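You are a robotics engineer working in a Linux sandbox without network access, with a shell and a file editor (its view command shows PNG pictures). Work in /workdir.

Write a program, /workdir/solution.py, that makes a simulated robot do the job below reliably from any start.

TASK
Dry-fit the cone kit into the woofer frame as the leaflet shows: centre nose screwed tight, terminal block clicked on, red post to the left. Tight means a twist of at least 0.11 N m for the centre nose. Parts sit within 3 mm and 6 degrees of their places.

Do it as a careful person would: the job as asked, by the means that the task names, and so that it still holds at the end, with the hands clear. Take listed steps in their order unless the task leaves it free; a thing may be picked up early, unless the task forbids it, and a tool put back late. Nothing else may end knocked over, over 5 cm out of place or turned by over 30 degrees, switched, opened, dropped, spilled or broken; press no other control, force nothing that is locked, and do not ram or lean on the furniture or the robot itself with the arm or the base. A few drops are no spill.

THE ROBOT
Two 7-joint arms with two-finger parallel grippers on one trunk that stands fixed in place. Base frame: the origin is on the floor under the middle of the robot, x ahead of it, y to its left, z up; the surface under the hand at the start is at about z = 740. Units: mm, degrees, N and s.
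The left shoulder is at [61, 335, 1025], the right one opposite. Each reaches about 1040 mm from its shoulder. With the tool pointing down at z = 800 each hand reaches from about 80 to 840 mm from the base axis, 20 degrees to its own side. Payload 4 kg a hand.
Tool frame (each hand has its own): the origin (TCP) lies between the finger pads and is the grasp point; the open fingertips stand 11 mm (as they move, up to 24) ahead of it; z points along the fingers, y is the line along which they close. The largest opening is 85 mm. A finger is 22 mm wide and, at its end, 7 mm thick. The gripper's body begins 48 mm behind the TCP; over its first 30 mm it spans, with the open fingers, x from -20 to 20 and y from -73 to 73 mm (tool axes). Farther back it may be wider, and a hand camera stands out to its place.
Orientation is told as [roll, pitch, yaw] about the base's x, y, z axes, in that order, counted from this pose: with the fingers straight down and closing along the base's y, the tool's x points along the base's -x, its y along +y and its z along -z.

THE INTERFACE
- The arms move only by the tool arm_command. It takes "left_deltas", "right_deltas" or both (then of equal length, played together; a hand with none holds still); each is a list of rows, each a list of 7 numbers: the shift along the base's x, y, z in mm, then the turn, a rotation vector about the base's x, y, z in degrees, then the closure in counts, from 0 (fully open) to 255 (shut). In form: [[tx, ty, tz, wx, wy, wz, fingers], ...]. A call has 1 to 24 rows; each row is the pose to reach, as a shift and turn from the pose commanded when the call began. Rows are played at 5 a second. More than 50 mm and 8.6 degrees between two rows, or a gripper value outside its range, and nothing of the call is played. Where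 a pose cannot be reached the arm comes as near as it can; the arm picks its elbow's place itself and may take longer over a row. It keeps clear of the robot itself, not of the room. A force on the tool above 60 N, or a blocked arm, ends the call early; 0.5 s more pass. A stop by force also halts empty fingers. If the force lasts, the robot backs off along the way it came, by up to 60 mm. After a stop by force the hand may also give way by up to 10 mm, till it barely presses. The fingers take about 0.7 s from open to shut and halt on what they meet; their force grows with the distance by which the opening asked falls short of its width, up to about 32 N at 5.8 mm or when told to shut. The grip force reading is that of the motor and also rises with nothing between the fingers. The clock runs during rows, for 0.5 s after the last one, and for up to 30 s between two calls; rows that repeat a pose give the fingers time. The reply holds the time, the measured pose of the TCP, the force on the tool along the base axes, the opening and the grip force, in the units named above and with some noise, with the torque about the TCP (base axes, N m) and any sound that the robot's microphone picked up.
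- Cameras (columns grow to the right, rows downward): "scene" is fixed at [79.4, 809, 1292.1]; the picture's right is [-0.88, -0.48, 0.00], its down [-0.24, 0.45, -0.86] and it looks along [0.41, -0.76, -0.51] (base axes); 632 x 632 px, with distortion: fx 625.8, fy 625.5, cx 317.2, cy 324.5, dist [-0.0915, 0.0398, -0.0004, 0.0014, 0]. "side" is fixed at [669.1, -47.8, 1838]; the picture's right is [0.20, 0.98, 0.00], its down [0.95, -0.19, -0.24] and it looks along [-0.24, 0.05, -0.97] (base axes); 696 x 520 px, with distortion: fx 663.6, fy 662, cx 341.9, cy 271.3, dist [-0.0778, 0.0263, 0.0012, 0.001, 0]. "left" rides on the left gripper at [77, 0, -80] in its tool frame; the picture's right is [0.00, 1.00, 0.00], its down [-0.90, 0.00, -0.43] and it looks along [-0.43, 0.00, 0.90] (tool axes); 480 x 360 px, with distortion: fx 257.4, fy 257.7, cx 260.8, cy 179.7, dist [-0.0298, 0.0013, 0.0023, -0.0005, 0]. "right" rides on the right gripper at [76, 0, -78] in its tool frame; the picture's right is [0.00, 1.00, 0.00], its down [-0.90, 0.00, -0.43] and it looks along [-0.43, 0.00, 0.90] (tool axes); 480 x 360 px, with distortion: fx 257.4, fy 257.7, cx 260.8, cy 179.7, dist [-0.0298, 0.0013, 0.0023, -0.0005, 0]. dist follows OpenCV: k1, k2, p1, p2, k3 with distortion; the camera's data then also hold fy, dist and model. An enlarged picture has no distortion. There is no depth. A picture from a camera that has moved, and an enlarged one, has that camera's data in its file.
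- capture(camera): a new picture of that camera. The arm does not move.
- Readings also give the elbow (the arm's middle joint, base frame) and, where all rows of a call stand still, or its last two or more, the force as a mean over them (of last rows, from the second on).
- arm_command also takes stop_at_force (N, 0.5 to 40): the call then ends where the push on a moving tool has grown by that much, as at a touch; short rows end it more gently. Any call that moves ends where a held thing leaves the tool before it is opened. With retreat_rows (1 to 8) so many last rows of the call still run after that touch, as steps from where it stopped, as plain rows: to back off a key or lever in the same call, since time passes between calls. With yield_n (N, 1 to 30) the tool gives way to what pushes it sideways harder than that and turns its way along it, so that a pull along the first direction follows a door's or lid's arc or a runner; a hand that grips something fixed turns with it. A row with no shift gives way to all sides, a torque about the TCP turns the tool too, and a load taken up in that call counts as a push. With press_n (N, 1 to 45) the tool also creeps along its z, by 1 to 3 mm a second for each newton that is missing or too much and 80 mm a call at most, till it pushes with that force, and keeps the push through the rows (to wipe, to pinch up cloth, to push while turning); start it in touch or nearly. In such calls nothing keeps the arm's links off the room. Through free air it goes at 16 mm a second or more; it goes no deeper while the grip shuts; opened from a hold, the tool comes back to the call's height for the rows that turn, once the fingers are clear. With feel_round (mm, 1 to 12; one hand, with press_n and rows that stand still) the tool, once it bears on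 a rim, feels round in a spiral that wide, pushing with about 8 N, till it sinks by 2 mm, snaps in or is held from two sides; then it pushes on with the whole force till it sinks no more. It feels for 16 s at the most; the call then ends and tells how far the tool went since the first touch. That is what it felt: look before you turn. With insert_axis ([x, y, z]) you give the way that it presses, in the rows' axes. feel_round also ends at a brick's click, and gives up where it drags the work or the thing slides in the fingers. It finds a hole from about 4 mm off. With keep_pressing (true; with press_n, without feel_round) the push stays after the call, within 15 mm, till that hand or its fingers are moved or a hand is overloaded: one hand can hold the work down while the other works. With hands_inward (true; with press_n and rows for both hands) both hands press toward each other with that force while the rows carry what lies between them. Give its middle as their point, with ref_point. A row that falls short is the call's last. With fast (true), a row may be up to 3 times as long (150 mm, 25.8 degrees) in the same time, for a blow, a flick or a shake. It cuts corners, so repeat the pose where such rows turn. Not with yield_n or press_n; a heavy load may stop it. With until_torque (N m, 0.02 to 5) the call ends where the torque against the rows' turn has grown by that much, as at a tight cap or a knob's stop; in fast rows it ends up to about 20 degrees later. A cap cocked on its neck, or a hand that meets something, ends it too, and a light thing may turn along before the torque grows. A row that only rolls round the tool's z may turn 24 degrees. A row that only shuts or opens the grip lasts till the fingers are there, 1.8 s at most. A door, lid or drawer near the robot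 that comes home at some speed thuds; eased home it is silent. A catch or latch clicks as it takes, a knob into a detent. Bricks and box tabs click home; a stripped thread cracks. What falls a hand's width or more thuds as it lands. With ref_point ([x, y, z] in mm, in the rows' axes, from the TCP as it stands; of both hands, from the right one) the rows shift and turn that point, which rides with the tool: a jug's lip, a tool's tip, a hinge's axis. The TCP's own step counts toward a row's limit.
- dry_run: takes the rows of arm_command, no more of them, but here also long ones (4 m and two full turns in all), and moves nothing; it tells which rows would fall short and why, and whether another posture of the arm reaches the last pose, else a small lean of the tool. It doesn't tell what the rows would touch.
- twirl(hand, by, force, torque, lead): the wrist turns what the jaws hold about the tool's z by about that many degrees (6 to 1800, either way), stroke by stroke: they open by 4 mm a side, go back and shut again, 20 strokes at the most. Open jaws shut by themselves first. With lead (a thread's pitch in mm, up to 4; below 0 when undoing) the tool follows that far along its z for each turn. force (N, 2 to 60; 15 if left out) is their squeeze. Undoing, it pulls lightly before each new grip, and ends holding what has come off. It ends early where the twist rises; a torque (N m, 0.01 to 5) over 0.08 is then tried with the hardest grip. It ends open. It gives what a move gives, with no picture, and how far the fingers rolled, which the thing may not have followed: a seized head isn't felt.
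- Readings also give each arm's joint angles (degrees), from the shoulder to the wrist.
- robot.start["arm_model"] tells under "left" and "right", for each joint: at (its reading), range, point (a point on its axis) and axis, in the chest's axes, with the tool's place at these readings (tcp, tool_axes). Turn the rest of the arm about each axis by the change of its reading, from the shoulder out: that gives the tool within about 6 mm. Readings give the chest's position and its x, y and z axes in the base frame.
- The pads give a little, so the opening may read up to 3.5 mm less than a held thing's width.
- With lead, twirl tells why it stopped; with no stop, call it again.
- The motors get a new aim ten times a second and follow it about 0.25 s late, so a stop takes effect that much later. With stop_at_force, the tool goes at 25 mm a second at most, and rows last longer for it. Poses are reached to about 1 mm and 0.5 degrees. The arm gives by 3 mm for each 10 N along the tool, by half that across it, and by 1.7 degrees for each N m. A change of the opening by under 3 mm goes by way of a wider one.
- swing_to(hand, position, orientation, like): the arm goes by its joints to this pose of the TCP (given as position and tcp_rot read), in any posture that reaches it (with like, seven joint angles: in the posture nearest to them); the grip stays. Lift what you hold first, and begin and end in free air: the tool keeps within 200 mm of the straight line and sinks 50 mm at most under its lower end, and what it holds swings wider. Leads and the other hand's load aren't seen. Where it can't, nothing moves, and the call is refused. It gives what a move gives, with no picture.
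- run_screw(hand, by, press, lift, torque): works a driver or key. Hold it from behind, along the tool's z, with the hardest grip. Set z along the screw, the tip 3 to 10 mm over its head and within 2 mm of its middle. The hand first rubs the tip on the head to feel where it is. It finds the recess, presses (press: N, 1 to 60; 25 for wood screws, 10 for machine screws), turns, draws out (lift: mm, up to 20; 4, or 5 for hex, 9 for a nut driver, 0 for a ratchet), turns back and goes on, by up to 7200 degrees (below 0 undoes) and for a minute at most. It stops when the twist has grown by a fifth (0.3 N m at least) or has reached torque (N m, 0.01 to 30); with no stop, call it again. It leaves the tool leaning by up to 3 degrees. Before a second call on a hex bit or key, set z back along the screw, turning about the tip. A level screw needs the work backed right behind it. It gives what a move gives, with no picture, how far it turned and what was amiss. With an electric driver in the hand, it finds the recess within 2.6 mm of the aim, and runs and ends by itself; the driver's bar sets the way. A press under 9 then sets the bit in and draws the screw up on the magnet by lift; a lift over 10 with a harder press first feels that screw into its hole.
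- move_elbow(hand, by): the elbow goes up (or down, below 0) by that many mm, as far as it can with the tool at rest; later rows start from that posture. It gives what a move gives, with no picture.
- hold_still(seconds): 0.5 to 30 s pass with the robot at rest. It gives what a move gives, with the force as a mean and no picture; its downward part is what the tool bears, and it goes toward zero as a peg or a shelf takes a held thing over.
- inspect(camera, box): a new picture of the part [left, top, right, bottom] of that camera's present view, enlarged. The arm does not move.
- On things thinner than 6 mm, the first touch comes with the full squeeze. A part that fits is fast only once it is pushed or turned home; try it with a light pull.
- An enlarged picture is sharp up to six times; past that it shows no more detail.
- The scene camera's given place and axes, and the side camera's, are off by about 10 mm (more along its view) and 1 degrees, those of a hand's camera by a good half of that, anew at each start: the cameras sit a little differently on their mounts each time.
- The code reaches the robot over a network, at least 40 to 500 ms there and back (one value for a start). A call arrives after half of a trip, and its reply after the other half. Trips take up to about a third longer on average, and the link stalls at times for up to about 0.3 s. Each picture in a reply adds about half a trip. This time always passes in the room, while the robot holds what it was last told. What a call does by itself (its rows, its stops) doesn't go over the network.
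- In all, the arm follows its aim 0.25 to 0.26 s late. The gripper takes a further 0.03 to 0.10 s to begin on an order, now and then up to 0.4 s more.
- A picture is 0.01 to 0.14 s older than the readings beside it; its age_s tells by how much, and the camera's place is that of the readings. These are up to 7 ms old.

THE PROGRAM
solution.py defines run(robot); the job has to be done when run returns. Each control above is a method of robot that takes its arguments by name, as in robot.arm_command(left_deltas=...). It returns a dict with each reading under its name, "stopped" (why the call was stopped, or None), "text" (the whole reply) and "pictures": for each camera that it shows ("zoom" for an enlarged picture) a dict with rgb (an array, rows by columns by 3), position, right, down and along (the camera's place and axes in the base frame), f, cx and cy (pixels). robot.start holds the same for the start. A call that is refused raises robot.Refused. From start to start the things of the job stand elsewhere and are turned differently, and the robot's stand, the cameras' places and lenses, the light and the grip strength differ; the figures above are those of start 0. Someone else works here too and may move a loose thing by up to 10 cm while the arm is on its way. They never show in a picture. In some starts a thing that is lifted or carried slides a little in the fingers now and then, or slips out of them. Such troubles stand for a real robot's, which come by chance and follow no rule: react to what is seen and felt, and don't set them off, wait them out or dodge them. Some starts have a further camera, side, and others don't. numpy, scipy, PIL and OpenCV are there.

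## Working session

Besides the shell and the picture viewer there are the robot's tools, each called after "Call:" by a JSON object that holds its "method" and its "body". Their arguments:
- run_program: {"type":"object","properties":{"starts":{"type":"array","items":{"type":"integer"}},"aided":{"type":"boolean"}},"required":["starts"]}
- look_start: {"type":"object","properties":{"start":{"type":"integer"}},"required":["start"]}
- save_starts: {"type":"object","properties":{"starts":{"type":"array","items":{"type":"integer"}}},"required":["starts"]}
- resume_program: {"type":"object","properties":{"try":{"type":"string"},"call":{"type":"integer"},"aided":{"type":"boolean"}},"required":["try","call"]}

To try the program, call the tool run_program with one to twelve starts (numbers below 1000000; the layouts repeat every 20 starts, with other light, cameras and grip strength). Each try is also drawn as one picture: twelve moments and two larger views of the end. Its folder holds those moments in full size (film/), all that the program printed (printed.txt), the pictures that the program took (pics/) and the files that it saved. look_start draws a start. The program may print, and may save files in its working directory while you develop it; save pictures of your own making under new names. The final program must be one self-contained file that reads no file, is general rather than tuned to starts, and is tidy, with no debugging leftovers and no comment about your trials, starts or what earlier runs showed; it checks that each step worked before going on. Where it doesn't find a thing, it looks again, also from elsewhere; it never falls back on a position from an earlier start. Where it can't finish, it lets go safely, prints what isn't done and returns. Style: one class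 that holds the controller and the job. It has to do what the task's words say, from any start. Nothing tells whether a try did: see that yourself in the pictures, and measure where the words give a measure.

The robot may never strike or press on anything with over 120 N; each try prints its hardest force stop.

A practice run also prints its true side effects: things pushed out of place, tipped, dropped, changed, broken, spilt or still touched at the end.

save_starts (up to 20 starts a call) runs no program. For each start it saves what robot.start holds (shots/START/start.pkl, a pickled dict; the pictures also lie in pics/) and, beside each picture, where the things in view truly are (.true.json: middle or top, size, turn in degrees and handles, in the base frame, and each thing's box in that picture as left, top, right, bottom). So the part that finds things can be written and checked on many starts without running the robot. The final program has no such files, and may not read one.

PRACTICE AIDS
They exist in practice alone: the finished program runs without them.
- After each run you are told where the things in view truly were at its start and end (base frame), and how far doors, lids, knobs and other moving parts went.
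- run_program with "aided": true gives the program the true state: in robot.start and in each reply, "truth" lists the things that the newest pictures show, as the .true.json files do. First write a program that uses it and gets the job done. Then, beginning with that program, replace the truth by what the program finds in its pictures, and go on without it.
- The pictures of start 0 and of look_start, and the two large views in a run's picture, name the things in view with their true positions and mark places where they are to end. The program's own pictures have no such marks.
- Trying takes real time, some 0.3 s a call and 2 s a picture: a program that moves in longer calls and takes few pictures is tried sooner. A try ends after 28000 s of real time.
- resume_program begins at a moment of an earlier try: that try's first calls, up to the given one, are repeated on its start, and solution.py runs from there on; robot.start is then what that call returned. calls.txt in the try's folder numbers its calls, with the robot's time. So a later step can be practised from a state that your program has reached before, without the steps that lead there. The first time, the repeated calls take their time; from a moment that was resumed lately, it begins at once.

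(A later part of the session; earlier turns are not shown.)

```bash
cd /workdir; cat src/a_vision.py
```

```text
"""Dry-fits the cone kit into the woofer frame, in the order of the leaflet.

Lengths are mm, angles degrees. A pose is a 4 x 4 matrix; a part's origin is the middle of its foot.
"""
from types import SimpleNamespace

import cv2
import numpy as np
from scipy.ndimage import gaussian_filter1d
from scipy.spatial.transform import Rotation

TABLE_Z = 740.0
TABLE_RGB = np.array([200.0, 172.0, 128.0])
UP = np.array([0.0, 0.0, 1.0])
TOOL_DOWN = np.diag([-1.0, 1.0, -1.0])
CAMERA_IN_TOOL = np.array([77.0, 0.0, -80.0])

# Colour keys: weights of red, green and blue.
LIGHT = np.array([0.3, 0.4, 0.3])
WARM = np.array([1.0, 0.0, -1.0])       # zero for any grey
ORANGE = np.array([0.7, 0.0, -1.1])     # zero for the table, in light or shade
RED = np.array([0.9, -1.0, 0.0])
ANY = np.zeros(3)                       # any change of colour


# ---------------------------------------------------------------- geometry

def pose_of(position, yaw=0.0, pitch=0.0, roll=0.0):
    pose = np.eye(4)
    pose[:3, :3] = Rotation.from_euler("xyz", [roll, pitch, yaw], degrees=True).as_matrix()
    pose[:3, 3] = position
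    return pose


def tool_pose(position, yaw=0.0, pitch=0.0, roll=0.0):
    pose = pose_of(position, yaw, pitch, roll)
    pose[:3, :3] = pose[:3, :3] @ TOOL_DOWN
    return pose


def apply(pose, points):
    return np.asarray(points, float) @ pose[:3, :3].T + pose[:3, 3]


def nudged(pose, change):
    """The pose shifted by change[:3] and turned by change[3:], both in its own axes."""
    step = np.eye(4)
    step[:3, :3] = cv2.Rodrigues(np.radians(change[3:]))[0]
    step[:3, 3] = change[:3]
    return pose @ step


def yaw_of(pose):
    return np.degrees(np.arctan2(pose[1, 0], pose[0, 0]))


def tilt_of(pose):
    return np.degrees(np.arccos(np.clip(pose[2, 2], -1, 1)))


def wrapped(angle):
    return (angle + 180.0) % 360.0 - 180.0


def heading(angle):
    angle = np.radians(angle)
    return np.stack([np.cos(angle), np.sin(angle), np.zeros_like(angle)], -1)


def norm(vectors):
    return np.linalg.norm(vectors, axis=-1)


# ---------------------------------------------------------------- cameras

def make_view(picture, mount, balance):
    """A picture with its camera. mount corrects the camera's given pose, balance its colour cast."""
    given = np.eye(4)
    axes = np.array([picture["right"], picture["down"], picture["along"]], float).T
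    given[:3, :3] = Rotation.from_matrix(axes).as_matrix()
    given[:3, 3] = picture["position"]
    image = cv2.GaussianBlur(picture["rgb"].astype(np.float32) * np.float32(balance), (0, 0), 0.7)
    return SimpleNamespace(
        image=image, given=given, pose=nudged(given, mount), dist=picture.get("dist"),
        focal=np.array([picture["f"], picture.get("fy", picture["f"])]),
        centre=np.array([picture["cx"], picture["cy"]]))


def project(view, points):
    local = (np.asarray(points, float) - view.pose[:3, 3]) @ view.pose[:3, :3]
    flat = local[..., :2] / np.maximum(local[..., 2:], 1e-3)
    if view.dist is not None:
        k1, k2, p1, p2, k3 = view.dist
        x, y = np.clip(flat[..., 0], -2, 2), np.clip(flat[..., 1], -2, 2)
        r = x * x + y * y
        scale = 1 + r * (k1 + r * (k2 + r * k3))
        flat = np.stack([x * scale + 2 * p1 * x * y + p2 * (r + 2 * x * x),
                         y * scale + p1 * (r + 2 * y * y) + 2 * p2 * x * y], -1)
    return flat * view.focal + view.centre


def in_picture(view, pixels, margin=2):
    height, width = view.image.shape[:2]
    return ((pixels >= margin) & (pixels <= np.array([width, height]) - 1 - margin)).all(-1)


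def sample(image, pixels):
    pixels = pixels.astype(np.float32)
    return cv2.remap(image, pixels[..., 0], pixels[..., 1], cv2.INTER_LINEAR,
                     borderMode=cv2.BORDER_REPLICATE)


def pixels_per_mm(view, point):
    return view.focal[0] / ((point - view.pose[:3, 3]) @ view.pose[:3, 2])


def plan_view(view, middle, half, step):
    """The picture resampled on the level plane through middle: colours, points and what is in view."""
    ticks = np.arange(-half, half + step / 2, step)
    points = np.stack(np.meshgrid(ticks, ticks, [0.0], indexing="ij"), -1)[:, :, 0] + middle
    pixels = project(view, points)
    blur = 0.4 * step * pixels_per_mm(view, middle)
    image = cv2.GaussianBlur(view.image, (0, 0), blur) if blur > 0.7 else view.image
    return sample(image, pixels), points, in_picture(view, pixels)


# ---------------------------------------------------------------- edge models and their fit

def edge(points, along, outward, key, side=0):
    """Rows of an edge model. The colour key rises across the edge toward outward.

    side 1 (-1) keeps a point only where outward faces toward (away from) the camera.
    """
    columns = [np.broadcast_to(column, points.shape) for column in (points, along, outward, key)]
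    return np.column_stack(columns + [np.full(len(points), side)])


def ring(radius, z, key, side=0, span=(0, 360), middle=(0, 0), count=72):
    angles = span[0] + (np.arange(count) + 0.5) / count * (span[1] - span[0])
    return edge(heading(angles) * radius + [*middle, z], heading(angles + 90), heading(angles), key, side)


def line(start, end, key, side=0, count=10):
    """A level edge; outward is to the right of the way from start to end."""
    start, end = np.array(start, float), np.array(end, float)
    along = (end - start) / norm(end - start)
    points = start + np.linspace(0.1, 0.9, count)[:, None] * (end - start)
    return edge(points, along, np.cross(along, UP), key, side)


def revolved(profile):
    return np.vstack([heading(np.arange(0, 360, 5.0)) * radius + z * UP for radius, z in profile])


def outline(view, pose, body, key, count=72):
    """The edge model of a convex body's silhouette."""
    pixels = project(view, apply(pose, body))
    loop = cv2.convexHull(pixels.astype(np.float32), returnPoints=False)[:, 0]
    loop = np.append(loop, loop[0])
    run = np.append(0, np.cumsum(norm(np.diff(pixels[loop], axis=0))))
    marks = (np.arange(count)[:, None] + [0.0, 0.5, 1.0]) / count * run[-1]
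    before, points, after = np.stack([np.interp(marks, run, body[loop, k]) for k in range(3)], -1).swapaxes(0, 1)
    along = (after - before) / norm(after - before)[:, None]
    outward = np.cross(along, points - apply(np.linalg.inv(pose), view.pose[:3, 3]))
    outward *= (np.sign((outward * (points - body.mean(0))).sum(1)) / norm(outward))[:, None]
    return edge(points, along, outward, key)


def match_edges(view, model, pose, reach, hidden=None):
    """Pairs the model's points with the picture's edges up to reach mm away."""
    rows = model.edges
    if model.body is not None:
        rows = np.vstack([rows, outline(view, pose, model.body, model.key)])
    eye = apply(np.linalg.inv(pose), view.pose[:3, 3])
    rows = rows[rows[:, 12] * ((eye - rows[:, :3]) * rows[:, 6:9]).sum(1) >= 0]
    world = apply(pose, rows[:, :3])
    keep = in_picture(view, project(view, world), 4)
    if hidden is not None:
        keep &= ~hidden(view, world)
    rows = rows[keep]
    if len(rows) < 8:
        return None
    pixels = project(view, world[keep])
    along = project(view, apply(pose, rows[:, :3] + 0.1 * rows[:, 3:6])) - pixels
    outward = project(view, apply(pose, rows[:, :3] + 0.1 * rows[:, 6:9])) - pixels
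    normals = along[:, ::-1] * [1, -1]
    normals *= (np.sign((normals * outward).sum(1)) / (norm(normals) + 1e-9))[:, None]
    scale = pixels_per_mm(view, pose[:3, 3])
    span = max(reach * scale, 1.5)
    steps = np.arange(-np.ceil(span) - 4, np.ceil(span) + 4.1, 0.5)
    colours = sample(view.image, pixels[:, None] + steps[None, :, None] * normals[:, None])
    change = 2 * gaussian_filter1d(colours, 1.6, axis=1, order=1)
    keys = rows[:, None, 9:12]
    slope = np.where(keys.any(2), (change * keys).sum(2), norm(change))
    peak = (slope >= np.roll(slope, 1, 1)) & (slope >= np.roll(slope, -1, 1)) & (abs(steps) <= span)
    merit = np.where(peak, slope * np.exp(-0.5 * (steps / span) ** 2), 0)
    index = np.arange(len(rows))
    best = np.clip(merit.argmax(1), 1, len(steps) - 2)
    low, top, high = (slope[index, best + k] for k in (-1, 0, 1))
    offset = steps[best] + 0.5 * np.clip(0.5 * (low - high) / (low - 2 * top + high - 1e-9), -0.5, 0.5)
    return SimpleNamespace(view=view, points=rows[:, :3], normals=normals, scale=scale,
                           found=merit[index, best] > 1.0, pixels=pixels + offset[:, None] * normals)


def misfit(match, pose):
    """How far, in pixels, each model point lies from its edge."""
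    gaps = ((project(match.view, apply(pose, match.points)) - match.pixels) * match.normals).sum(1)
    return gaps[match.found]


def robust_solve(residuals, values, spread, softness, rounds=4):
    """Gauss-Newton with Cauchy weights. spread is each value's prior about zero; 0 holds it."""
    values = values.copy()
    free = np.flatnonzero(spread)
    for _ in range(rounds):
        gaps = residuals(values)
        slopes = np.stack([(residuals(values + 0.01 * np.eye(len(values))[k]) - gaps) / 0.01 for k in free], 1)
        weighted = slopes.T / (1 + (gaps / softness) ** 2) / softness ** 2
        prior = 1 / spread[free] ** 2
        values[free] -= np.linalg.solve(weighted @ slopes + np.diag(prior), weighted @ gaps + prior * values[free])
    return values


def fit_model(view, model, start, spread, reaches=(4, 2, 1, 0.6), hidden=None):
    """Moves a model onto the picture's edges. Gives its pose and the share of points that agree."""
    change, spread = np.zeros(6), np.array(spread, float)
    for reach in reaches:
        match = match_edges(view, model, nudged(start, change), reach, hidden)
        if match is None or match.found.sum() < 8:
            return start, 0.0
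        change = robust_solve(lambda c: misfit(match, nudged(start, c)), change, spread,
                              max(0.5, 0.25 * reach * match.scale))
    pose = nudged(start, change)
    return pose, (abs(misfit(match, pose)) < max(0.8, 0.35 * match.scale)).sum() / len(match.points)


def shape(edges=(), body=None, key=None):
    return SimpleNamespace(edges=np.vstack([np.zeros((0, 13)), *edges]), body=body, key=key)


# ---------------------------------------------------------------- the frame and the kit

RIM_RADIUS, RIM_Z = 79.0, 78.0
PIN_RADIUS, TAB_Z, PIN_Z = 95.5, 71.5, 78.0
ARC_INNER, ARC_OUTER, ARC_HALF_ANGLE = 64.2, 75.5, 42.3
ARC_MIDDLE = (ARC_INNER + ARC_OUTER) / 2


def frame_shape(empty):
    """The frame, with its tab toward -x."""
    corners = [(-80, 16.8, TAB_Z), (-105, 16.8, TAB_Z), (-105, -16.8, TAB_Z), (-80, -16.8, TAB_Z)]
    edges = [ring(RIM_RADIUS, RIM_Z, WARM, span=(-165, 165), count=110)]
    for start, end in zip(corners, corners[1:]):
        edges += [line(start, end, WARM, -1, 12), line(start - 2 * UP, end - 2 * UP, WARM, 1, 12)]
    for angle in range(0, 360, 60) if empty else ():
        window = (angle + 11, angle + 49)
        edges += [ring(63.15, 71, -WARM, -1, window, count=14), ring(63.15, 73.3, -WARM, 1, window, count=14)]
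    return shape(edges)


def arc_shape():
    """A gasket, bulging toward +x; the origin is under the middle of its strip."""
    edges, span, middle = [], (-ARC_HALF_ANGLE + 1, ARC_HALF_ANGLE - 1), (-ARC_MIDDLE, 0)
    for z, side in ((10, -1), (0, 1)):
        edges += [ring(ARC_OUTER, z, -ORANGE, side, span, middle, 30),
                  ring(ARC_INNER, z, ORANGE, -side, span, middle, 30)]
        for angle, first, second in ((ARC_HALF_ANGLE, ARC_OUTER, ARC_INNER), (-ARC_HALF_ANGLE, ARC_INNER, ARC_OUTER)):
            ends = [heading(angle) * radius + [-ARC_MIDDLE, 0, z] for radius in (first, second)]
            edges.append(line(*ends, -ORANGE, side, 10))
    return shape(edges)


def block_shape():
    """The terminal block, with its red post toward +y."""
    corners = [(8, -16, 15), (8, 16, 15), (-8, 16, 15), (-8, -16, 15), (8, -16, 15)]
    edges = [line(start, end, LIGHT, -1) for start, end in zip(corners, corners[1:])]
    return shape(edges + [ring(4.5, 20.7, -RED, -1, middle=(0, 8), count=36),
                          ring(4.5, 15.0, -RED, 1, middle=(0, 8), count=36),
                          ring(4.5, 20.7, -LIGHT, -1, middle=(0, -8), count=36),
                          ring(4.5, 15.0, -LIGHT, 1, middle=(0, -8), count=36)])


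EMPTY_FRAME, FRAME = frame_shape(True), frame_shape(False)
NOSE_PROFILE = [(11.3, 0), (11.3, 23), (10.6, 28), (8.6, 33), (5.2, 38), (1.4, 41)]
SHAPES = {
    "voice coil": shape([ring(11.8, 58, LIGHT)], revolved([(13.9, 0), (13.9, 12), (13.2, 58)]), -ORANGE),
    "spider ring": shape([ring(14.2, 12, LIGHT), ring(16.3, 12, -LIGHT)], revolved([(36, 0), (36, 2.5)]), -ORANGE),
    "woofer cone": shape([], revolved([(72, 25), (72, 26.5)]), LIGHT),
    "treble cone": shape([ring(26.0, 20, -LIGHT), ring(14.1, 10, LIGHT)]),
    "centre nose": shape([], revolved(NOSE_PROFILE), ANY),
    "gasket arc": arc_shape(),
    "terminal block": block_shape(),
}


def find_rim(view, middle, half, step, scales=(1.0,)):
    """The empty frame's rim: a grey band with table on both sides. Gives its middle and a score."""
    colours, points, seen = plan_view(view, middle, half, step)
    warmth = np.log((colours[..., 0] + 8) / (colours[..., 2] + 8))
    table = np.where(seen, np.clip(1.6 - abs(warmth - 0.43) / 0.16, 0, 1), 0.5).astype(np.float32)
    ticks = np.arange(-int(100 / step), int(100 / step) + 1) * step
    radius = np.hypot(*np.meshgrid(ticks, ticks))
    best = (None, -1.0)
    for scale in scales:
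        inside, band, outside = (
            cv2.filter2D(table, -1, (mask / mask.sum()).astype(np.float32))
            for mask in ((radius > low * scale) & (radius < high * scale) for low, high in ((55, 62), (64, 78), (80, 87))))
        score = np.minimum(1.3 * inside, outside) - band
        at = np.unravel_index(score.argmax(), score.shape)
        if score[at] > best[1]:
            eye = view.pose[:3, 3]
            best = (eye + (points[at] - eye) / scale, score[at])
    return best


def calibrate(views, sightings):
    """The camera's mount and the frame's pose that explain all views of the empty frame."""
    start = pose_of([*np.mean([pose[:2, 3] for pose in sightings], 0), TABLE_Z], yaw_of(sightings[0]))
    spread = np.array([6, 6, 12, 0.7, 0.7, 0.7, 30, 30, 3, 0, 0, 10])
    values = np.zeros(12)
    matches = [match_edges(view, EMPTY_FRAME, pose, 1.5) for view, pose in zip(views, sightings)]

    def residuals(trial):
        for view in views:
            view.pose = nudged(view.given, trial[:6])
        return np.concatenate([misfit(match, nudged(start, trial[6:])) for match in matches])

    for softness in (30, 3):
        values = robust_solve(residuals, values, spread, softness)
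    for reach in (2, 1, 1):
        residuals(values)
        matches = [match_edges(view, EMPTY_FRAME, nudged(start, values[6:]), reach) for view in views]
        values = robust_solve(residuals, values, spread, 0.5)
    return values[:6], nudged(start, values[6:]), np.median(abs(residuals(values)))
```

```bash
cd /workdir; cat src/b_proto.py src/res0.py src/r1.py; cat dbg.py mont.py tools.py
```

```text
import json
OTHER = {"left": "right", "right": "left"}
SIDE = {"left": 1, "right": -1}
def tip_reach(width):
    return np.interp(width, [0, 9, 18, 35, 52, 70, 85], [24.0, 24.4, 24.2, 23.2, 20.6, 16.2, 11.0])
KIT = {
    "voice coil": SimpleNamespace(width=25.6, height=58, tips=42, spare=16, entry=71, seat=10),
    "spider ring": SimpleNamespace(width=32.6, height=12, tips=4.5, spare=14, entry=71, seat=35),
    "woofer cone": SimpleNamespace(width=32.6, height=30, tips=10, spare=7, entry=71, seat=48.5),
    "treble cone": SimpleNamespace(width=52, height=20, tips=8, spare=16, entry=71, seat=64),
    "centre nose": SimpleNamespace(width=23, height=41, tips=14.5, spare=16, entry=84, seat=71),
    "gasket arc": SimpleNamespace(width=11.3, height=10, tips=4.5, spare=14, entry=78, seat=75),
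    "terminal block": SimpleNamespace(width=32, height=21, tips=4, spare=14, entry=78, seat=71.5),
}
class Trouble(Exception):
    pass
class Job:
    def __init__(self, robot):
        self.robot, self.state = robot, robot.start
        self.aim, self.closure = {}, {"left": 0.0, "right": 0.0}
        for hand in SIDE:
            self.aim[hand] = np.zeros(6)
            self.take_aim(hand)
        self.mount = {hand: np.zeros(6) for hand in SIDE}
        self.balance = {hand: np.ones(3) for hand in SIDE}
        self.frame = {}
        self.npic = 0
    def say(self, h, tag=''):
        L = self.state
        known=('stopped','t','text','pictures','truth','chest position','chest axes')
        ex={k:v for k,v in L.items() if k not in known and not k.startswith('left') and not k.startswith('right') and not k.startswith('stopped')}
        print(tag,'t',L['t'],L[h+'_position'],L[h+'_tcp_rot'],'F',L.get(h+'_mean force',L[h+'_contact_force']),'M',L[h+'_moment'],'w',L[h+'_width'],L[h+'_grip_force'],'el',L[h+'_elbow'][1],'q7',L[h+'_joint angles'][6],(L['stopped'] or '')[:90],ex or '')
    def position(self, hand):
        return np.array(self.state[hand + "_position"], float)
    def tool(self, hand):
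        roll, pitch, yaw = self.state[hand + "_tcp_rot"]
        return tool_pose(self.position(hand), yaw, pitch, roll)
    def take_aim(self, hand):
        roll, pitch, yaw = self.state[hand + "_tcp_rot"]
        near = self.aim[hand][3]
        self.aim[hand] = np.array([*self.position(hand), near + wrapped(yaw - near), pitch, roll])
    def move(self, hand, position=None, yaw=None, pitch=0.0, roll=0.0, step=35.0, rest=1, **options):
        goal = np.array([*(self.aim[hand][:3] if position is None else position),
                         self.aim[hand][3] if yaw is None else yaw, pitch, roll])
        start = self.aim[hand].copy()
        count = int(np.ceil(max(norm(goal[:3] - start[:3]) / step, abs(goal[3:] - start[3:]).sum() / 8, 0.1)))
        shares = np.arange(1, count + 1) / count
        if count > 2 and not options:
            shares = np.r_[0.5 / count, (np.arange(1, count - 1) + 0.5) / count, 1 - 0.6 / count, 1 - 0.15 / count, 1]
            shares = np.r_[0.4 / count, np.linspace(1.2 / count, 1 - 0.7 / count, count), 1 - 0.2 / count, 1]
        path = [start + share * (goal - start) for share in shares] + [goal] * rest
        for first in range(0, len(path), 21):
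            if not self.play(hand, path[first:first + 21], **options):
                return False
        return True
    def play(self, hand, path, **options):
        start = pose_of(self.aim[hand][:3], *self.aim[hand][3:])
        rows = []
        for point in path:
            turn = Rotation.from_matrix(pose_of(point[:3], *point[3:])[:3, :3] @ start[:3, :3].T)
            rows.append([float(v) for v in (*(point[:3] - start[:3, 3]), *turn.as_rotvec(degrees=True), self.closure[hand])])
        self.state = self.robot.arm_command(**{hand + "_deltas": rows}, **options)
        self.aim[hand] = path[-1].copy()
        assert self.state['t'] < 600
        if self.state["stopped"] or "press_n" in options or "commanded pose" in self.state["text"]:
            if not self.state["stopped"]: print('NOTE', [l for l in self.state['text'].split('\n') if not l.startswith(('left_','right_','chest'))])
            self.take_aim(hand)
        elif len(path) > 1 and np.array_equal(path[-1], path[-2]):
            roll, pitch, yaw = self.state[hand + "_tcp_rot"]
            self.aim[hand] += 0.25 * np.r_[self.position(hand) - self.aim[hand][:3], wrapped(np.array([yaw, pitch, roll]) - self.aim[hand][3:])]
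        return not self.state["stopped"]
    def settle(self, hand, position, yaw=None, tolerance=0.35, tries=4):
        for _ in range(tries):
            self.move(hand, position, yaw, step=15)
            error = position - self.position(hand)
            if norm(error[:2]) < 0.7:
                break
        print('  settled', (position - self.position(hand)).round(2), _)
    def fingers(self, hand, opening):
        self.closure[hand] = float(np.clip(np.interp(opening, [0, 9, 18.3, 35, 52.3, 85], [255, 230, 200, 150, 100, 0]), 0, 255))
        self.play(hand, [self.aim[hand]])
    def photo(self, hand, middle=None, radius=None):
        if middle is None:
            picture = self.robot.capture(camera=hand)["pictures"][hand]
        else:
            lens = self.robot.start["pictures"][hand]
            eye = nudged(self.tool(hand) @ self.camera_seat[hand], self.mount[hand])
            whole = SimpleNamespace(pose=eye, dist=lens["dist"], focal=np.array([lens["f"]] * 2), centre=np.array([lens["cx"], lens["cy"]]))
            size = np.array(lens["rgb"].shape[1::-1], float)
            pixels = project(whole, middle + radius * heading(np.arange(0, 360, 15.0)))
            low, high = pixels.min(0), pixels.max(0)
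            half = size * np.clip(((high - low) / size).max(), 1 / 5, 1) / 2
            spot = np.clip((low + high) / 2, half, size - half)
            picture = self.robot.inspect(camera=hand, box=[int(round(v)) for v in (*(spot - half), *(spot + half))])["pictures"]["zoom"]
        return make_view(picture, self.mount[hand], self.balance[hand])
    def camera_over(self, hand, point, yaw, distance, ahead=0.0, aside=0.0, pitch=0.0):
        axes = tool_pose([0, 0, 0], yaw, pitch)[:3, :3]
        sight = np.array([-np.tan(np.radians(ahead)), np.tan(np.radians(aside)), 1.0])
        return self.move(hand, point - axes @ (distance * sight / norm(sight) + CAMERA_IN_TOOL), yaw, pitch, rest=2)
    def calibrate_hand(self, hand, middle):
        views, sightings = [], []
        for yaw, distance, ahead, aside, pitch in ((70, 260, 14, -20, 0), (60, 210, 14, 20, 22), (150, 260, 14, 20, 0), (210, 210, 14, -18, -10), (125, 165, 18, 0, 0)):
            self.camera_over(hand, middle, SIDE[hand] * yaw, distance, ahead, aside, pitch)
            self.say(hand, 'cal')
            view = self.photo(hand, middle, 115)
            spot, score = find_rim(view, middle, 130, 1.5, np.arange(0.86, 1.15, 0.04))
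            pose, quality = fit_model(view, EMPTY_FRAME, pose_of(spot - 76 * UP), [5, 5, 10, 1, 1, 5])
            print(round(score, 2), round(quality, 2), pose[:3, 3].round(1))
            views.append(view); sightings.append(pose)
        self.mount[hand], self.frame[hand], error = calibrate(views, sightings)
        print('MOUNT', hand, self.mount[hand].round(3).tolist(), 'FRAME', self.frame[hand][:3, 3].round(2).tolist(), round(yaw_of(self.frame[hand]), 2), round(error, 3))
    def park(self, hand):
        self.move(hand, [*self.aim[hand][:2], max(self.aim[hand][2], 950)])
        self.move(hand, [400, SIDE[hand] * 340, 1000], SIDE[hand] * 90)
    def finger_mask(self, hand):
        inverse, width = np.linalg.inv(self.tool(hand)), self.state[hand + "_width"]
        def hidden(view, points):
            shares = np.linspace(0, 0.5, 26)[:, None, None]
            x, y, z = np.moveaxis(apply(inverse, points + shares * (view.pose[:3, 3] - points)), -1, 0)
            return ((abs(x) < 12.5) & (abs(y) > width / 2 - 1) & (abs(y) < width / 2 + 10 + 0.6 * (tip_reach(width) - z)) & (z < tip_reach(width) + 1.5)).any(0)
        return hidden
    def inhand(self, hand, name, held, tag):
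        part = KIT[name]
        pose = self.tool(hand) @ held
        view = self.photo(hand, apply(pose, part.height * 0.6 * UP), {"woofer cone": 85, "gasket arc": 62, "spider ring": 45}.get(name, 35))
        for spread in ([3, 3, 0, 0, 0, 3 * (name in ("gasket arc", "terminal block"))],):
            new, q = fit_model(view, SHAPES[name], pose, spread, hidden=self.finger_mask(hand))
            d = np.linalg.inv(pose) @ new
            print('  inhand', tag, 'q', round(q, 2), 'tool dxyz', (self.tool(hand)[:3, :3].T @ (new[:3, 3] - pose[:3, 3])).round(2), 'rot', (self.tool(hand)[:3, :3].T @ pose[:3, :3] @ Rotation.from_matrix(d[:3, :3]).as_rotvec(degrees=True)).round(1))
    def pick(self, hand, name, pose, yaw, depth=0):
        assert depth < 3
        part = KIT[name]
        table = self.frame[hand][2, 3]
        self.move(hand, [*self.aim[hand][:2], max(self.aim[hand][2], 900)])
        self.closure[hand] = 0.0
        self.camera_over(hand, pose[:3, 3], yaw, 235)
        view = self.photo(hand, pose[:3, 3] + part.height / 2 * UP, {"woofer cone": 95, "gasket arc": 65, "spider ring": 50}.get(name, 40))
        pose = pose.copy(); pose[2, 3] = table
        turns = name in ("gasket arc", "terminal block")
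        new, q = fit_model(view, SHAPES[name], pose, [10, 10, 0, 0, 0, 10 * turns], (6, 3, 1.5, 0.6))
        print(name, 'seen', new[:3, 3].round(2), round(yaw_of(new), 1), 'from', pose[:3, 3].round(1), round(yaw_of(pose), 1), 'q', round(q, 2))
        if turns: yaw += wrapped(yaw_of(new) - yaw_of(pose))
        pose = new
        grasp = pose[:3, 3] + (part.tips + tip_reach(part.width)) * UP
        self.move(hand, [*grasp[:2], self.aim[hand][2]], yaw, rest=0)
        self.fingers(hand, part.width + part.spare)
        self.move(hand, grasp + (part.height - part.tips + 8) * UP, step=20, rest=2)
        view = self.photo(hand, pose[:3, 3] + part.height / 2 * UP, {"woofer cone": 95, "gasket arc": 65, "spider ring": 50}.get(name, 35))
        new, q = fit_model(view, SHAPES[name], pose, [10, 10, 0, 0, 0, 10 * turns], hidden=self.finger_mask(hand))
        print('  last look', (new[:3, 3] - pose[:3, 3]).round(2), round(yaw_of(new) - yaw_of(pose), 1), 'q', round(q, 2))
        if q > .6: pose = new; grasp = pose[:3, 3] + (part.tips + tip_reach(part.width)) * UP
        if q < .4:
            self.move(hand, [*self.aim[hand][:2], 950])
            t = min([t for t in self.robot.capture(camera=hand)['truth'] if t['name'] == name], key=lambda t: norm(np.array(t['centre']) - pose[:3, 3]))
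            print('MOVED', t)
            return self.pick(hand, name, pose_of([*t['centre'][:2], TABLE_Z], t['yaw'] + 90), yaw, depth + 1)
        self.move(hand, grasp, step=5, stop_at_force=4)
        self.fingers(hand, part.width - 7); self.say(hand, ' shut')
        held = np.linalg.inv(self.tool(hand)) @ pose
        print('  held', held[:3, 3].round(2)); held[1, 3] = 0
        self.inhand(hand, name, held, 'table')
        self.move(hand, self.aim[hand][:3] + [0, 0, 100 + (name in ("gasket arc", "terminal block")) * 25], step=25); self.say(hand, ' lifted')
        return held
    def hover(self, hand, name, held, yaw, target, height):
        part = KIT[name]
        offset = tool_pose([0, 0, 0], yaw)[:3, :3] @ held[:3, 3]
        self.move(hand, [*(target - offset)[:2], self.aim[hand][2]], yaw); self.say(hand, ' over')
        self.inhand(hand, name, held, 'over')
        self.settle(hand, target - offset + height * UP)
        return target - offset
    def truth(self, name):
        return [t for t in self.things if t['name'] == name]
    def start(self):
        self.things = self.robot.start.get('truth')
        self.camera_seat = {}
        for hand in SIDE:
            picture = self.robot.start['pictures'][hand]
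            self.camera_seat[hand] = np.linalg.inv(self.tool(hand)) @ make_view(picture, np.zeros(6), np.ones(3)).given
            self.balance[hand] = TABLE_RGB / np.median(picture['rgb'][:200].reshape(-1, 3), 0)
            print('BALANCE', hand, self.balance[hand].round(3).tolist())
        middle = np.array(self.truth('woofer frame')[0]['centre']) + [13.5, 0, 34]
        for hand in ('right', 'left'):
            self.park(OTHER[hand])
            self.calibrate_hand(hand, middle)
    def ring_part(self, hand, name, yaw):
        part = KIT[name]
        t = self.truth(name)[0]
        held = self.pick(hand, name, pose_of([*t['centre'][:2], TABLE_Z]), yaw)
        base = self.hover(hand, name, held, SIDE[hand] * 90, self.frame[hand][:3, 3], part.entry + 3)
        self.move(hand, self.aim[hand][:3] - (part.entry + 3 - part.seat + 5) * UP, step=4, stop_at_force=3); self.say(hand, ' inserted')
        print('  foot at', (self.position(hand) - base).round(2))
        self.state = self.robot.hold_still(seconds=0.5); self.say(hand, ' still')
        self.inhand(hand, name, held, 'seated')
        self.fingers(hand, part.width + 6)
        self.move(hand, [*self.aim[hand][:2], 890], step=20)
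        self.check(hand)
    def check(self, hand):
        self.closure[hand] = 0.0
        self.camera_over(hand, self.frame[hand][:3, 3] + 78 * UP, self.aim[hand][3], 200, 12)
        self.photo(hand, self.frame[hand][:3, 3] + 78 * UP, 100)
        r = self.robot.hold_still(seconds=0.5)
        print('TRUTH', [(t['name'], t['centre'], t['yaw'], t['tilt'], t['foot_top_z']) for t in r.get('truth', []) if np.hypot(*(np.array(t['centre'][:2]) - self.frame[hand][:2, 3])) < 100])

    def resume(self, mounts, frames, balances):
        self.camera_seat = {}; self.things = []
        self.robot.start['pictures'] = {}
        for hand in SIDE:
            self.mount[hand] = np.array(mounts[hand]); self.frame[hand] = pose_of(*frames[hand]); self.balance[hand] = np.array(balances[hand])
            print('BALANCE', hand, balances[hand]); print('MOUNT', hand, mounts[hand], 'FRAME', frames[hand][0], frames[hand][1])
            r = self.robot.capture(camera=hand); picture = r['pictures'][hand]
            self.robot.start['pictures'][hand] = picture
            self.camera_seat[hand] = np.linalg.inv(self.tool(hand)) @ make_view(picture, np.zeros(6), np.ones(3)).given
        self.things = json.load(open('/workdir/shots/0/pics/000_scene.true.json'))['things'] if False else THINGS
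    def text(self):
        print('   TEXT', [l for l in self.state['text'].split('\n') if not l.startswith(('left_','right_','chest','t:'))])
THINGS=[{'name': 'voice coil', 'centre': [595.0, -3.0, 769.0], 'yaw': 69.0}, {'name': 'spider ring', 'centre': [417.0, 442.0, 746.0], 'yaw': -2.0}, {'name': 'woofer cone', 'centre': [387.0, 259.0, 755.0], 'yaw': -1.0}, {'name': 'treble cone', 'centre': [548.0, -85.0, 750.0], 'yaw': 114.0}, {'name': 'gasket arc', 'centre': [414.0, -143.0, 745.0], 'yaw': -142.0}, {'name': 'gasket arc', 'centre': [470.0, -402.0, 745.0], 'yaw': 118.0}, {'name': 'gasket arc', 'centre': [543.0, -230.0, 745.0], 'yaw': 81.0}, {'name': 'gasket arc', 'centre': [359.0, -275.0, 745.0], 'yaw': 64.0}, {'name': 'centre nose', 'centre': [660.0, -270.0, 760.0], 'yaw': 178.0}, {'name': 'terminal block', 'centre': [642.0, -324.0, 750.0], 'yaw': -57.0}, {'name': 'woofer frame', 'centre': [466.0, 60.0, 782.0], 'yaw': -90.0}, {'name': 'leaflet', 'centre': [799.0, 97.0, 873.0], 'yaw': -95.0}]
def resumed(robot):
    j = Job(robot)
    j.resume({'right':[4.54, 2.214, -15.078, 0.139, 0.181, 0.144],'left':[-0.721, 6.154, -2.139, 0.109, 0.089, -0.825]},{'right':([479.3, 59.04, 738.9],-0.03),'left':([480.46, 61.15, 739.52],-0.04)},{'left':[1.176, 1.186, 1.143],'right':[1.575, 1.509, 1.362]})
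    return j
def run(robot):
    j = resumed(robot); h='right'
    name='centre nose'; part=KIT[name]
    held=j.pick(h,name,pose_of([660,-271,740]),-60)
    base=j.hover(h,name,held,-90,j.frame[h][:3,3],part.entry+3)
    j.move(h,j.aim[h][:3]-16*UP,step=2,stop_at_force=3); j.say(h,' nose touch'); print('  foot',(j.position(h)-base).round(2))
    j.inhand(h,name,held,'touch')
    j.play(h,[j.aim[h]]*3,press_n=5,feel_round=2); j.say(h,' felt'); j.text(); print('  foot',(j.position(h)-base).round(2))
    for i in range(5):
        j.state=robot.twirl(hand=h,by=360,force=20,torque=0.16,lead=1.0); j.take_aim(h); j.say(h,' twirl'); j.text(); print('  foot',(j.position(h)-base).round(2))
        print([(t['name'],t['centre'],t['yaw'],t['tilt'],t['foot_top_z']) for t in j.state['truth'] if t['name'] in (name,'woofer frame')])
        j.inhand(h,name,held,'twirl')
        if j.state['stopped']: break
import json,re,glob,os,sys
exec(open('/workdir/src/a_vision.py').read())
def runinfo(run):
    t=open(f'/workdir/runs/{run}/printed.txt').read()
    M={h:np.array(json.loads(m)) for h,m in re.findall(r'MOUNT (\w+) (\[.*?\])',t)}
    Bl={h:np.array(json.loads(m)) for h,m in re.findall(r'BALANCE (\w+) (\[.*?\])',t)}
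    F={h:pose_of(json.loads(m),float(y)) for h,m,y in re.findall(r'MOUNT (\w+) .*? FRAME (\[.*?\]) (\S+)',t)}
    return M,Bl,F
def pic(run,n):
    f=glob.glob(f'/workdir/runs/{run}/pics/{n:03d}_*.png')[0]
    d=json.load(open(f[:-4]+'.json')); d['rgb']=cv2.imread(f)[...,::-1].copy(); return d
def rview(run,n,hand):
    M,Bl,F=runinfo(run); return make_view(pic(run,n),M.get(hand,np.zeros(6)),Bl.get(hand,np.ones(3)))
def draw(view,model,pose,k=1.5,reach=.6,hidden=None,txt=''):
    im=cv2.resize(np.clip(view.image,0,255).astype(np.uint8)[...,::-1],None,fx=k,fy=k,interpolation=cv2.INTER_CUBIC).copy()
    m=match_edges(view,model,pose,reach,hidden) if model is not None else None
    if m is not None:
        u=project(view,apply(pose,m.points)); g=abs(((u-m.pixels)*m.normals).sum(1))
        for p,ok in zip(u,m.found&(g<max(.8,.35*m.scale))):
            cv2.circle(im,tuple(np.round(((p+.5)*k-.5)*16).astype(int)),14,(0,255,0) if ok else (0,0,255),-1,shift=4)
    cv2.putText(im,txt,(3,14),0,.5,(255,255,0),1)
    return im
def sheet(T,cols,out='/workdir/pics/m1.png'):
    h=max(t.shape[0] for t in T); w=max(t.shape[1] for t in T)
    T=[cv2.copyMakeBorder(t,0,h-t.shape[0],0,w-t.shape[1],0) for t in T]
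    while len(T)%cols: T.append(np.zeros_like(T[0]))
    cv2.imwrite(out,np.vstack([np.hstack(T[i:i+cols]) for i in range(0,len(T),cols)]))
import sys,cv2,numpy as np
# mont.py out cols w files...
out,cols,w=sys.argv[1],int(sys.argv[2]),int(sys.argv[3]); h=w*3//4
T=[]
for f in sys.argv[4:]:
    i=cv2.imread(f); t=np.zeros((h,w,3),np.uint8)
    if i is not None:
        k=min(w/i.shape[1],h/i.shape[0]); i=cv2.resize(i,(int(i.shape[1]*k),int(i.shape[0]*k)),interpolation=cv2.INTER_CUBIC if k>1 else cv2.INTER_AREA); t[:i.shape[0],:i.shape[1]]=i
    cv2.putText(t,'/'.join(f.split('/')[-2:])[-34:-4],(3,13),0,.45,(0,255,0),1); T.append(t)
while len(T)%cols: T.append(np.zeros((h,w,3),np.uint8))
cv2.imwrite(out,np.vstack([np.hstack(T[i:i+cols]) for i in range(0,len(T),cols)]))
import pickle, json, glob, numpy as np
def truth(s):
    out={}
    for f in glob.glob(f'shots/{s}/pics/*.true.json'):
        for t in json.load(open(f))['things']:
            out[(t['name'],tuple(t['centre']))]=t
    return list(out.values())
```

Call:
{"method": "resume_program", "body": {"try": "007_start0", "call": 142, "aided": true}}

```text
start 0: the program ran to its end; ended at 371 s after 30 calls; force stops 0; side effects: none; picture: runs/009_start0/film.png
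truly, at the start (base frame, mm): voice coil middle [595.0, -3.0, 769.0], turned 69.0 degrees; spider ring middle [417.0, 442.0, 746.0], turned -2.0 degrees; woofer cone middle [387.0, 259.0, 755.0], turned -1.0 degrees; treble cone middle [548.0, -85.0, 750.0], turned 114.0 degrees; gasket arc middle [414.0, -143.0, 745.0], turned -142.0 degrees; gasket arc middle [470.0, -402.0, 745.0], turned 118.0 degrees; gasket arc middle [543.0, -230.0, 745.0], turned 81.0 degrees; gasket arc middle [359.0, -275.0, 745.0], turned 64.0 degrees; centre nose middle [660.0, -270.0, 760.0], turned 178.0 degrees; terminal block middle [642.0, -324.0, 750.0], turned -57.0 degrees; woofer frame middle [466.0, 60.0, 782.0], turned -90.0 degrees; leaflet middle [799.0, 97.0, 873.0], turned -95.0 degrees
truly, at the end (base frame, mm): voice coil middle [480.0, 61.0, 781.0], turned 117.0 degrees; spider ring middle [480.0, 61.0, 782.0], turned -3.0 degrees; woofer cone middle [480.0, 60.0, 803.0], turned 0.0 degrees; treble cone middle [479.0, 61.0, 814.0], turned 55.0 degrees; gasket arc middle [414.0, -143.0, 745.0], turned -142.0 degrees; gasket arc middle [470.0, -402.0, 745.0], turned 118.0 degrees; gasket arc middle [543.0, -230.0, 745.0], turned 81.0 degrees; gasket arc middle [359.0, -275.0, 745.0], turned 64.0 degrees; centre nose middle [480.0, 60.0, 834.0], turned 146.0 degrees; terminal block middle [642.0, -324.0, 750.0], turned -57.0 degrees; woofer frame middle [466.0, 60.0, 782.0], turned -90.0 degrees; leaflet middle [799.0, 97.0, 873.0], turned -95.0 degrees; bezel ring middle [360.0, 620.0, 755.0], turned -90.0 degrees; round grille middle [460.0, 620.0, 744.0], turned -90.0 degrees; torn driver middle [560.0, 620.0, 754.0], turned -90.0 degrees; driver middle [440.0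, 720.0, 754.0], turned -90.0 degrees
}
   TEXT ["right joints allow a turn about the tool's z of: [260.0, -160.0]", 'the right tool went since the first touch: [0.9, -1.7, -5.7]', 'stopped in row 3 (right hand): it sank and bears again, or is held from two sides; the commanded pose is now the measured one']
  foot [ 0.7 -0.8 78.2]
 twirl t 246.5 [479.7, 59.9, 855.0] [-0.5, -0.6, 89.8] F [-0.06, -0.05, -0.15] M [0.01, -0.01, -0.01] w 34.4 0.0 el -80.5 q7 -118.4  {'fingers rolled': 360.0, 'strokes': 3}
   TEXT ['fingers rolled: 360.0', 'strokes: 3']
  foot [ 0.4  0.4 77.4]
[('centre nose', [480.0, 60.0, 838.0], 147.0, 0, [817.0, 858.0]), ('woofer frame', [467.0, 60.0, 782.0], -90.0, 0, [740.0, 824.0])]
  inhand twirl q 0.75 tool dxyz [0.91 0.61 0.  ] rot [0. 0. 0.]
 twirl t 277.5 [479.8, 59.9, 854.3] [-1.0, -0.8, 89.6] F [-0.02, -0.06, -0.04] M [0.01, -0.03, 0.01] w 34.4 0.0 el -82.0 q7 -119.0  {'fingers rolled': 360.0, 'strokes': 3}
   TEXT ['fingers rolled: 360.0', 'strokes: 3']
  foot [ 0.5  0.4 76.7]
[('centre nose', [480.0, 60.0, 837.0], 147.0, 0, [816.0, 857.0]), ('woofer frame', [467.0, 60.0, 782.0], -90.0, 0, [740.0, 824.0])]
  inhand twirl q 0.79 tool dxyz [1.24 0.94 0.  ] rot [-0. -0.  0.]
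 twirl t 308.4 [479.2, 60.5, 853.4] [-1.5, -0.8, 90.2] F [0.1, -0.29, 0.07] M [0.01, 0.0, -0.02] w 34.4 0.1 el -81.3 q7 -118.8  {'fingers rolled': 360.0, 'strokes': 3}
   TEXT ['fingers rolled: 360.0', 'strokes: 3']
  foot [-0.1  1.  75.8]
[('centre nose', [480.0, 60.0, 836.0], 147.0, 0, [815.0, 856.0]), ('woofer frame', [467.0, 60.0, 782.0], -90.0, 0, [740.0, 824.0])]
  inhand twirl q 0.71 tool dxyz [2.22 0.57 0.  ] rot [ 0. -0.  0.]
 twirl t 339.1 [479.4, 60.7, 852.3] [-2.1, -0.8, 90.3] F [-0.19, 0.14, 0.0] M [-0.02, -0.04, -0.02] w 34.4 0.1 el -82.7 q7 -119.0  {'fingers rolled': 360.0, 'strokes': 3}
   TEXT ['fingers rolled: 360.0', 'strokes: 3']
  foot [ 0.1  1.2 74.7]
[('centre nose', [480.0, 60.0, 835.0], 147.0, 0, [814.0, 855.0]), ('woofer frame', [466.0, 60.0, 782.0], -90.0, 0, [740.0, 824.0])]
  inhand twirl q 0.65 tool dxyz [1.91 0.88 0.  ] rot [-0.  0. -0.]
 twirl t 370.6 [479.5, 61.1, 851.5] [-2.6, -0.8, 90.2] F [-0.18, -0.14, 0.06] M [0.01, -0.01, 0.03] w 34.4 0.2 el -80.1 q7 -119.2  {'fingers rolled': 360.0, 'strokes': 3}
   TEXT ['fingers rolled: 360.0', 'strokes: 3']
  foot [ 0.2  1.6 73.9]
[('centre nose', [480.0, 60.0, 834.0], 146.0, 0, [813.0, 854.0]), ('woofer frame', [466.0, 60.0, 782.0], -90.0, 0, [740.0, 824.0])]
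  inhand twirl q 0.71 tool dxyz [1.91 0.94 0.  ] rot [0. 0. 0.]
```

View /workdir/start0/pics/000_scene.png

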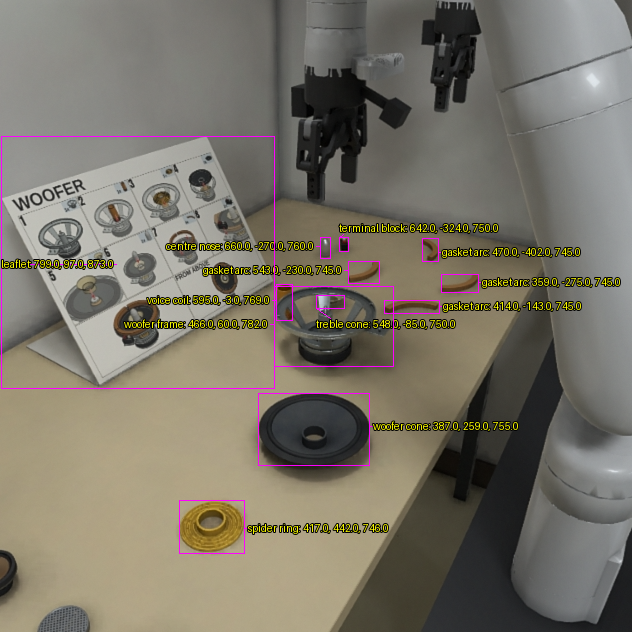

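```bash
cd /workdir; head -20 runs/009_start0/printed.txt | cut -c1-400; tail -32 runs/009_start0/calls.txt | cut -c1-200; ls runs/009_start0/pics | tail -30
```

```text
BALANCE left [1.176, 1.186, 1.143]
MOUNT left [-0.721, 6.154, -2.139, 0.109, 0.089, -0.825] FRAME [480.46, 61.15, 739.52] -0.04
BALANCE right [1.575, 1.509, 1.362]
MOUNT right [4.54, 2.214, -15.078, 0.139, 0.181, 0.144] FRAME [479.3, 59.04, 738.9] -0.03
centre nose seen [ 660.5  -271.35  738.9 ] 0.0 from [ 660.  -271.   738.9] 0.0 q 0.57
  last look [ 0.1  -0.51  0.  ] 0.0 q 0.85
 shut t 210.8 [660.1, -271.7, 777.6] [0.0, 0.1, -59.9] F [0.12, -0.04, 0.01] M [0.0, 0.01, 0.03] w 22.3 30.4 el -377.8 q7 98.2  
  held [-0.46  0.35 38.7 ]
  inhand table q 0.76 tool dxyz [ 0.37 -0.51  0.  ] rot [-0.  0.  0.]
 lifted t 213.2 [659.4, -269.8, 877.7] [0.0, 0.1, -59.9] F [-0.3, -0.5, -0.2] M [0.0, 0.0, 0.0] w 22.3 30.8 el -374.9 q7 100.4  
 over t 216.7 [480.6, 60.6, 877.6] [-0.2, 0.1, -90.2] F [0.2, -0.2, -1.2] M [0.01, 0.02, 0.0] w 22.3 30.8 el -174.3 q7 36.2  
  inhand over q 0.73 tool dxyz [-0.26 -0.41 -0.  ] rot [ 0. -0. -0.]
  settled [ 0.2 -0.3 -1.8] 1
 nose touch t 220.3 [479.1, 60.3, 861.5] [0.1, -0.3, -90.2] F [0.1, 0.1, 0.1] M [-0.03, 0.0, -0.01] w 22.3 30.9 el -166.9 q7 35.4 stopped in row 4 (right hand): the force on the tool changed by as much as was asked; the  
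  foot [-0.2  0.8 83.9]
  inhand touch q 0.82 tool dxyz [ 0.08 -0.15  0.  ] rot [-0. -0.  0.]
 felt t 224.6 [480.0, 58.7, 855.8] [0.2, 0.5, -90.2] F [-0.47, -0.31, 3.75] M [-0.02, -0.07, 0.03] w 22.3 31.0 el -172.4 q7 35.7 stopped in row 3 (right hand): it sank and bears again, or is held from two sides; the com {'the right tool went since the first touch': [0.9, -1.7, -5.7]}
   TEXT ["right joints allow a turn about the tool's z of: [260.0, -160.0]", 'the right tool went since the first touch: [0.9, -1.7, -5.7]', 'stopped in row 3 (right hand): it sank and bears again, or is held from two sides; the commanded pose is now the measured one']
  foot [ 0.7 -0.8 78.2]
 twirl t 246.5 [479.7, 59.9, 855.0] [-0.5, -0.6, 89.8] F [-0.06, -0.05, -0.15] M [0.01, -0.01, -0.01] w 34.4 0.0 el -80.5 q7 -118.4  {'fingers rolled': 360.0, 'strokes': 3}
141 194.7 s inspect
142 195.8 s hold_still
143 195.9 s capture
144 196.0 s capture
145 197.0 s arm_command
146 201.2 s arm_command
147 201.3 s inspect
148 203.1 s arm_command
149 204.3 s arm_command
150 206.9 s arm_command
151 206.9 s inspect
152 209.2 s arm_command
153 210.8 s arm_command
154 210.9 s inspect
155 213.2 s arm_command
156 216.7 s arm_command
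157 216.8 s inspect
158 217.8 s arm_command
159 218.8 s arm_command
160 220.3 s arm_command
161 220.3 s inspect
162 224.6 s arm_command
163 246.5 s twirl
164 246.6 s inspect
165 277.5 s twirl
166 277.6 s inspect
167 308.4 s twirl
168 308.5 s inspect
169 339.1 s twirl
170 339.2 s inspect
171 370.6 s twirl
172 370.7 s inspect
172_left.json
172_left.png
173_right.json
173_right.png
177_zoom.json
177_zoom.png
181_zoom.json
181_zoom.png
184_zoom.json
184_zoom.png
188_zoom.json
188_zoom.png
192_zoom.json
192_zoom.png
197_zoom.json
197_zoom.png
200_zoom.json
200_zoom.png
203_zoom.json
203_zoom.png
206_zoom.json
206_zoom.png
209_zoom.json
209_zoom.png
```

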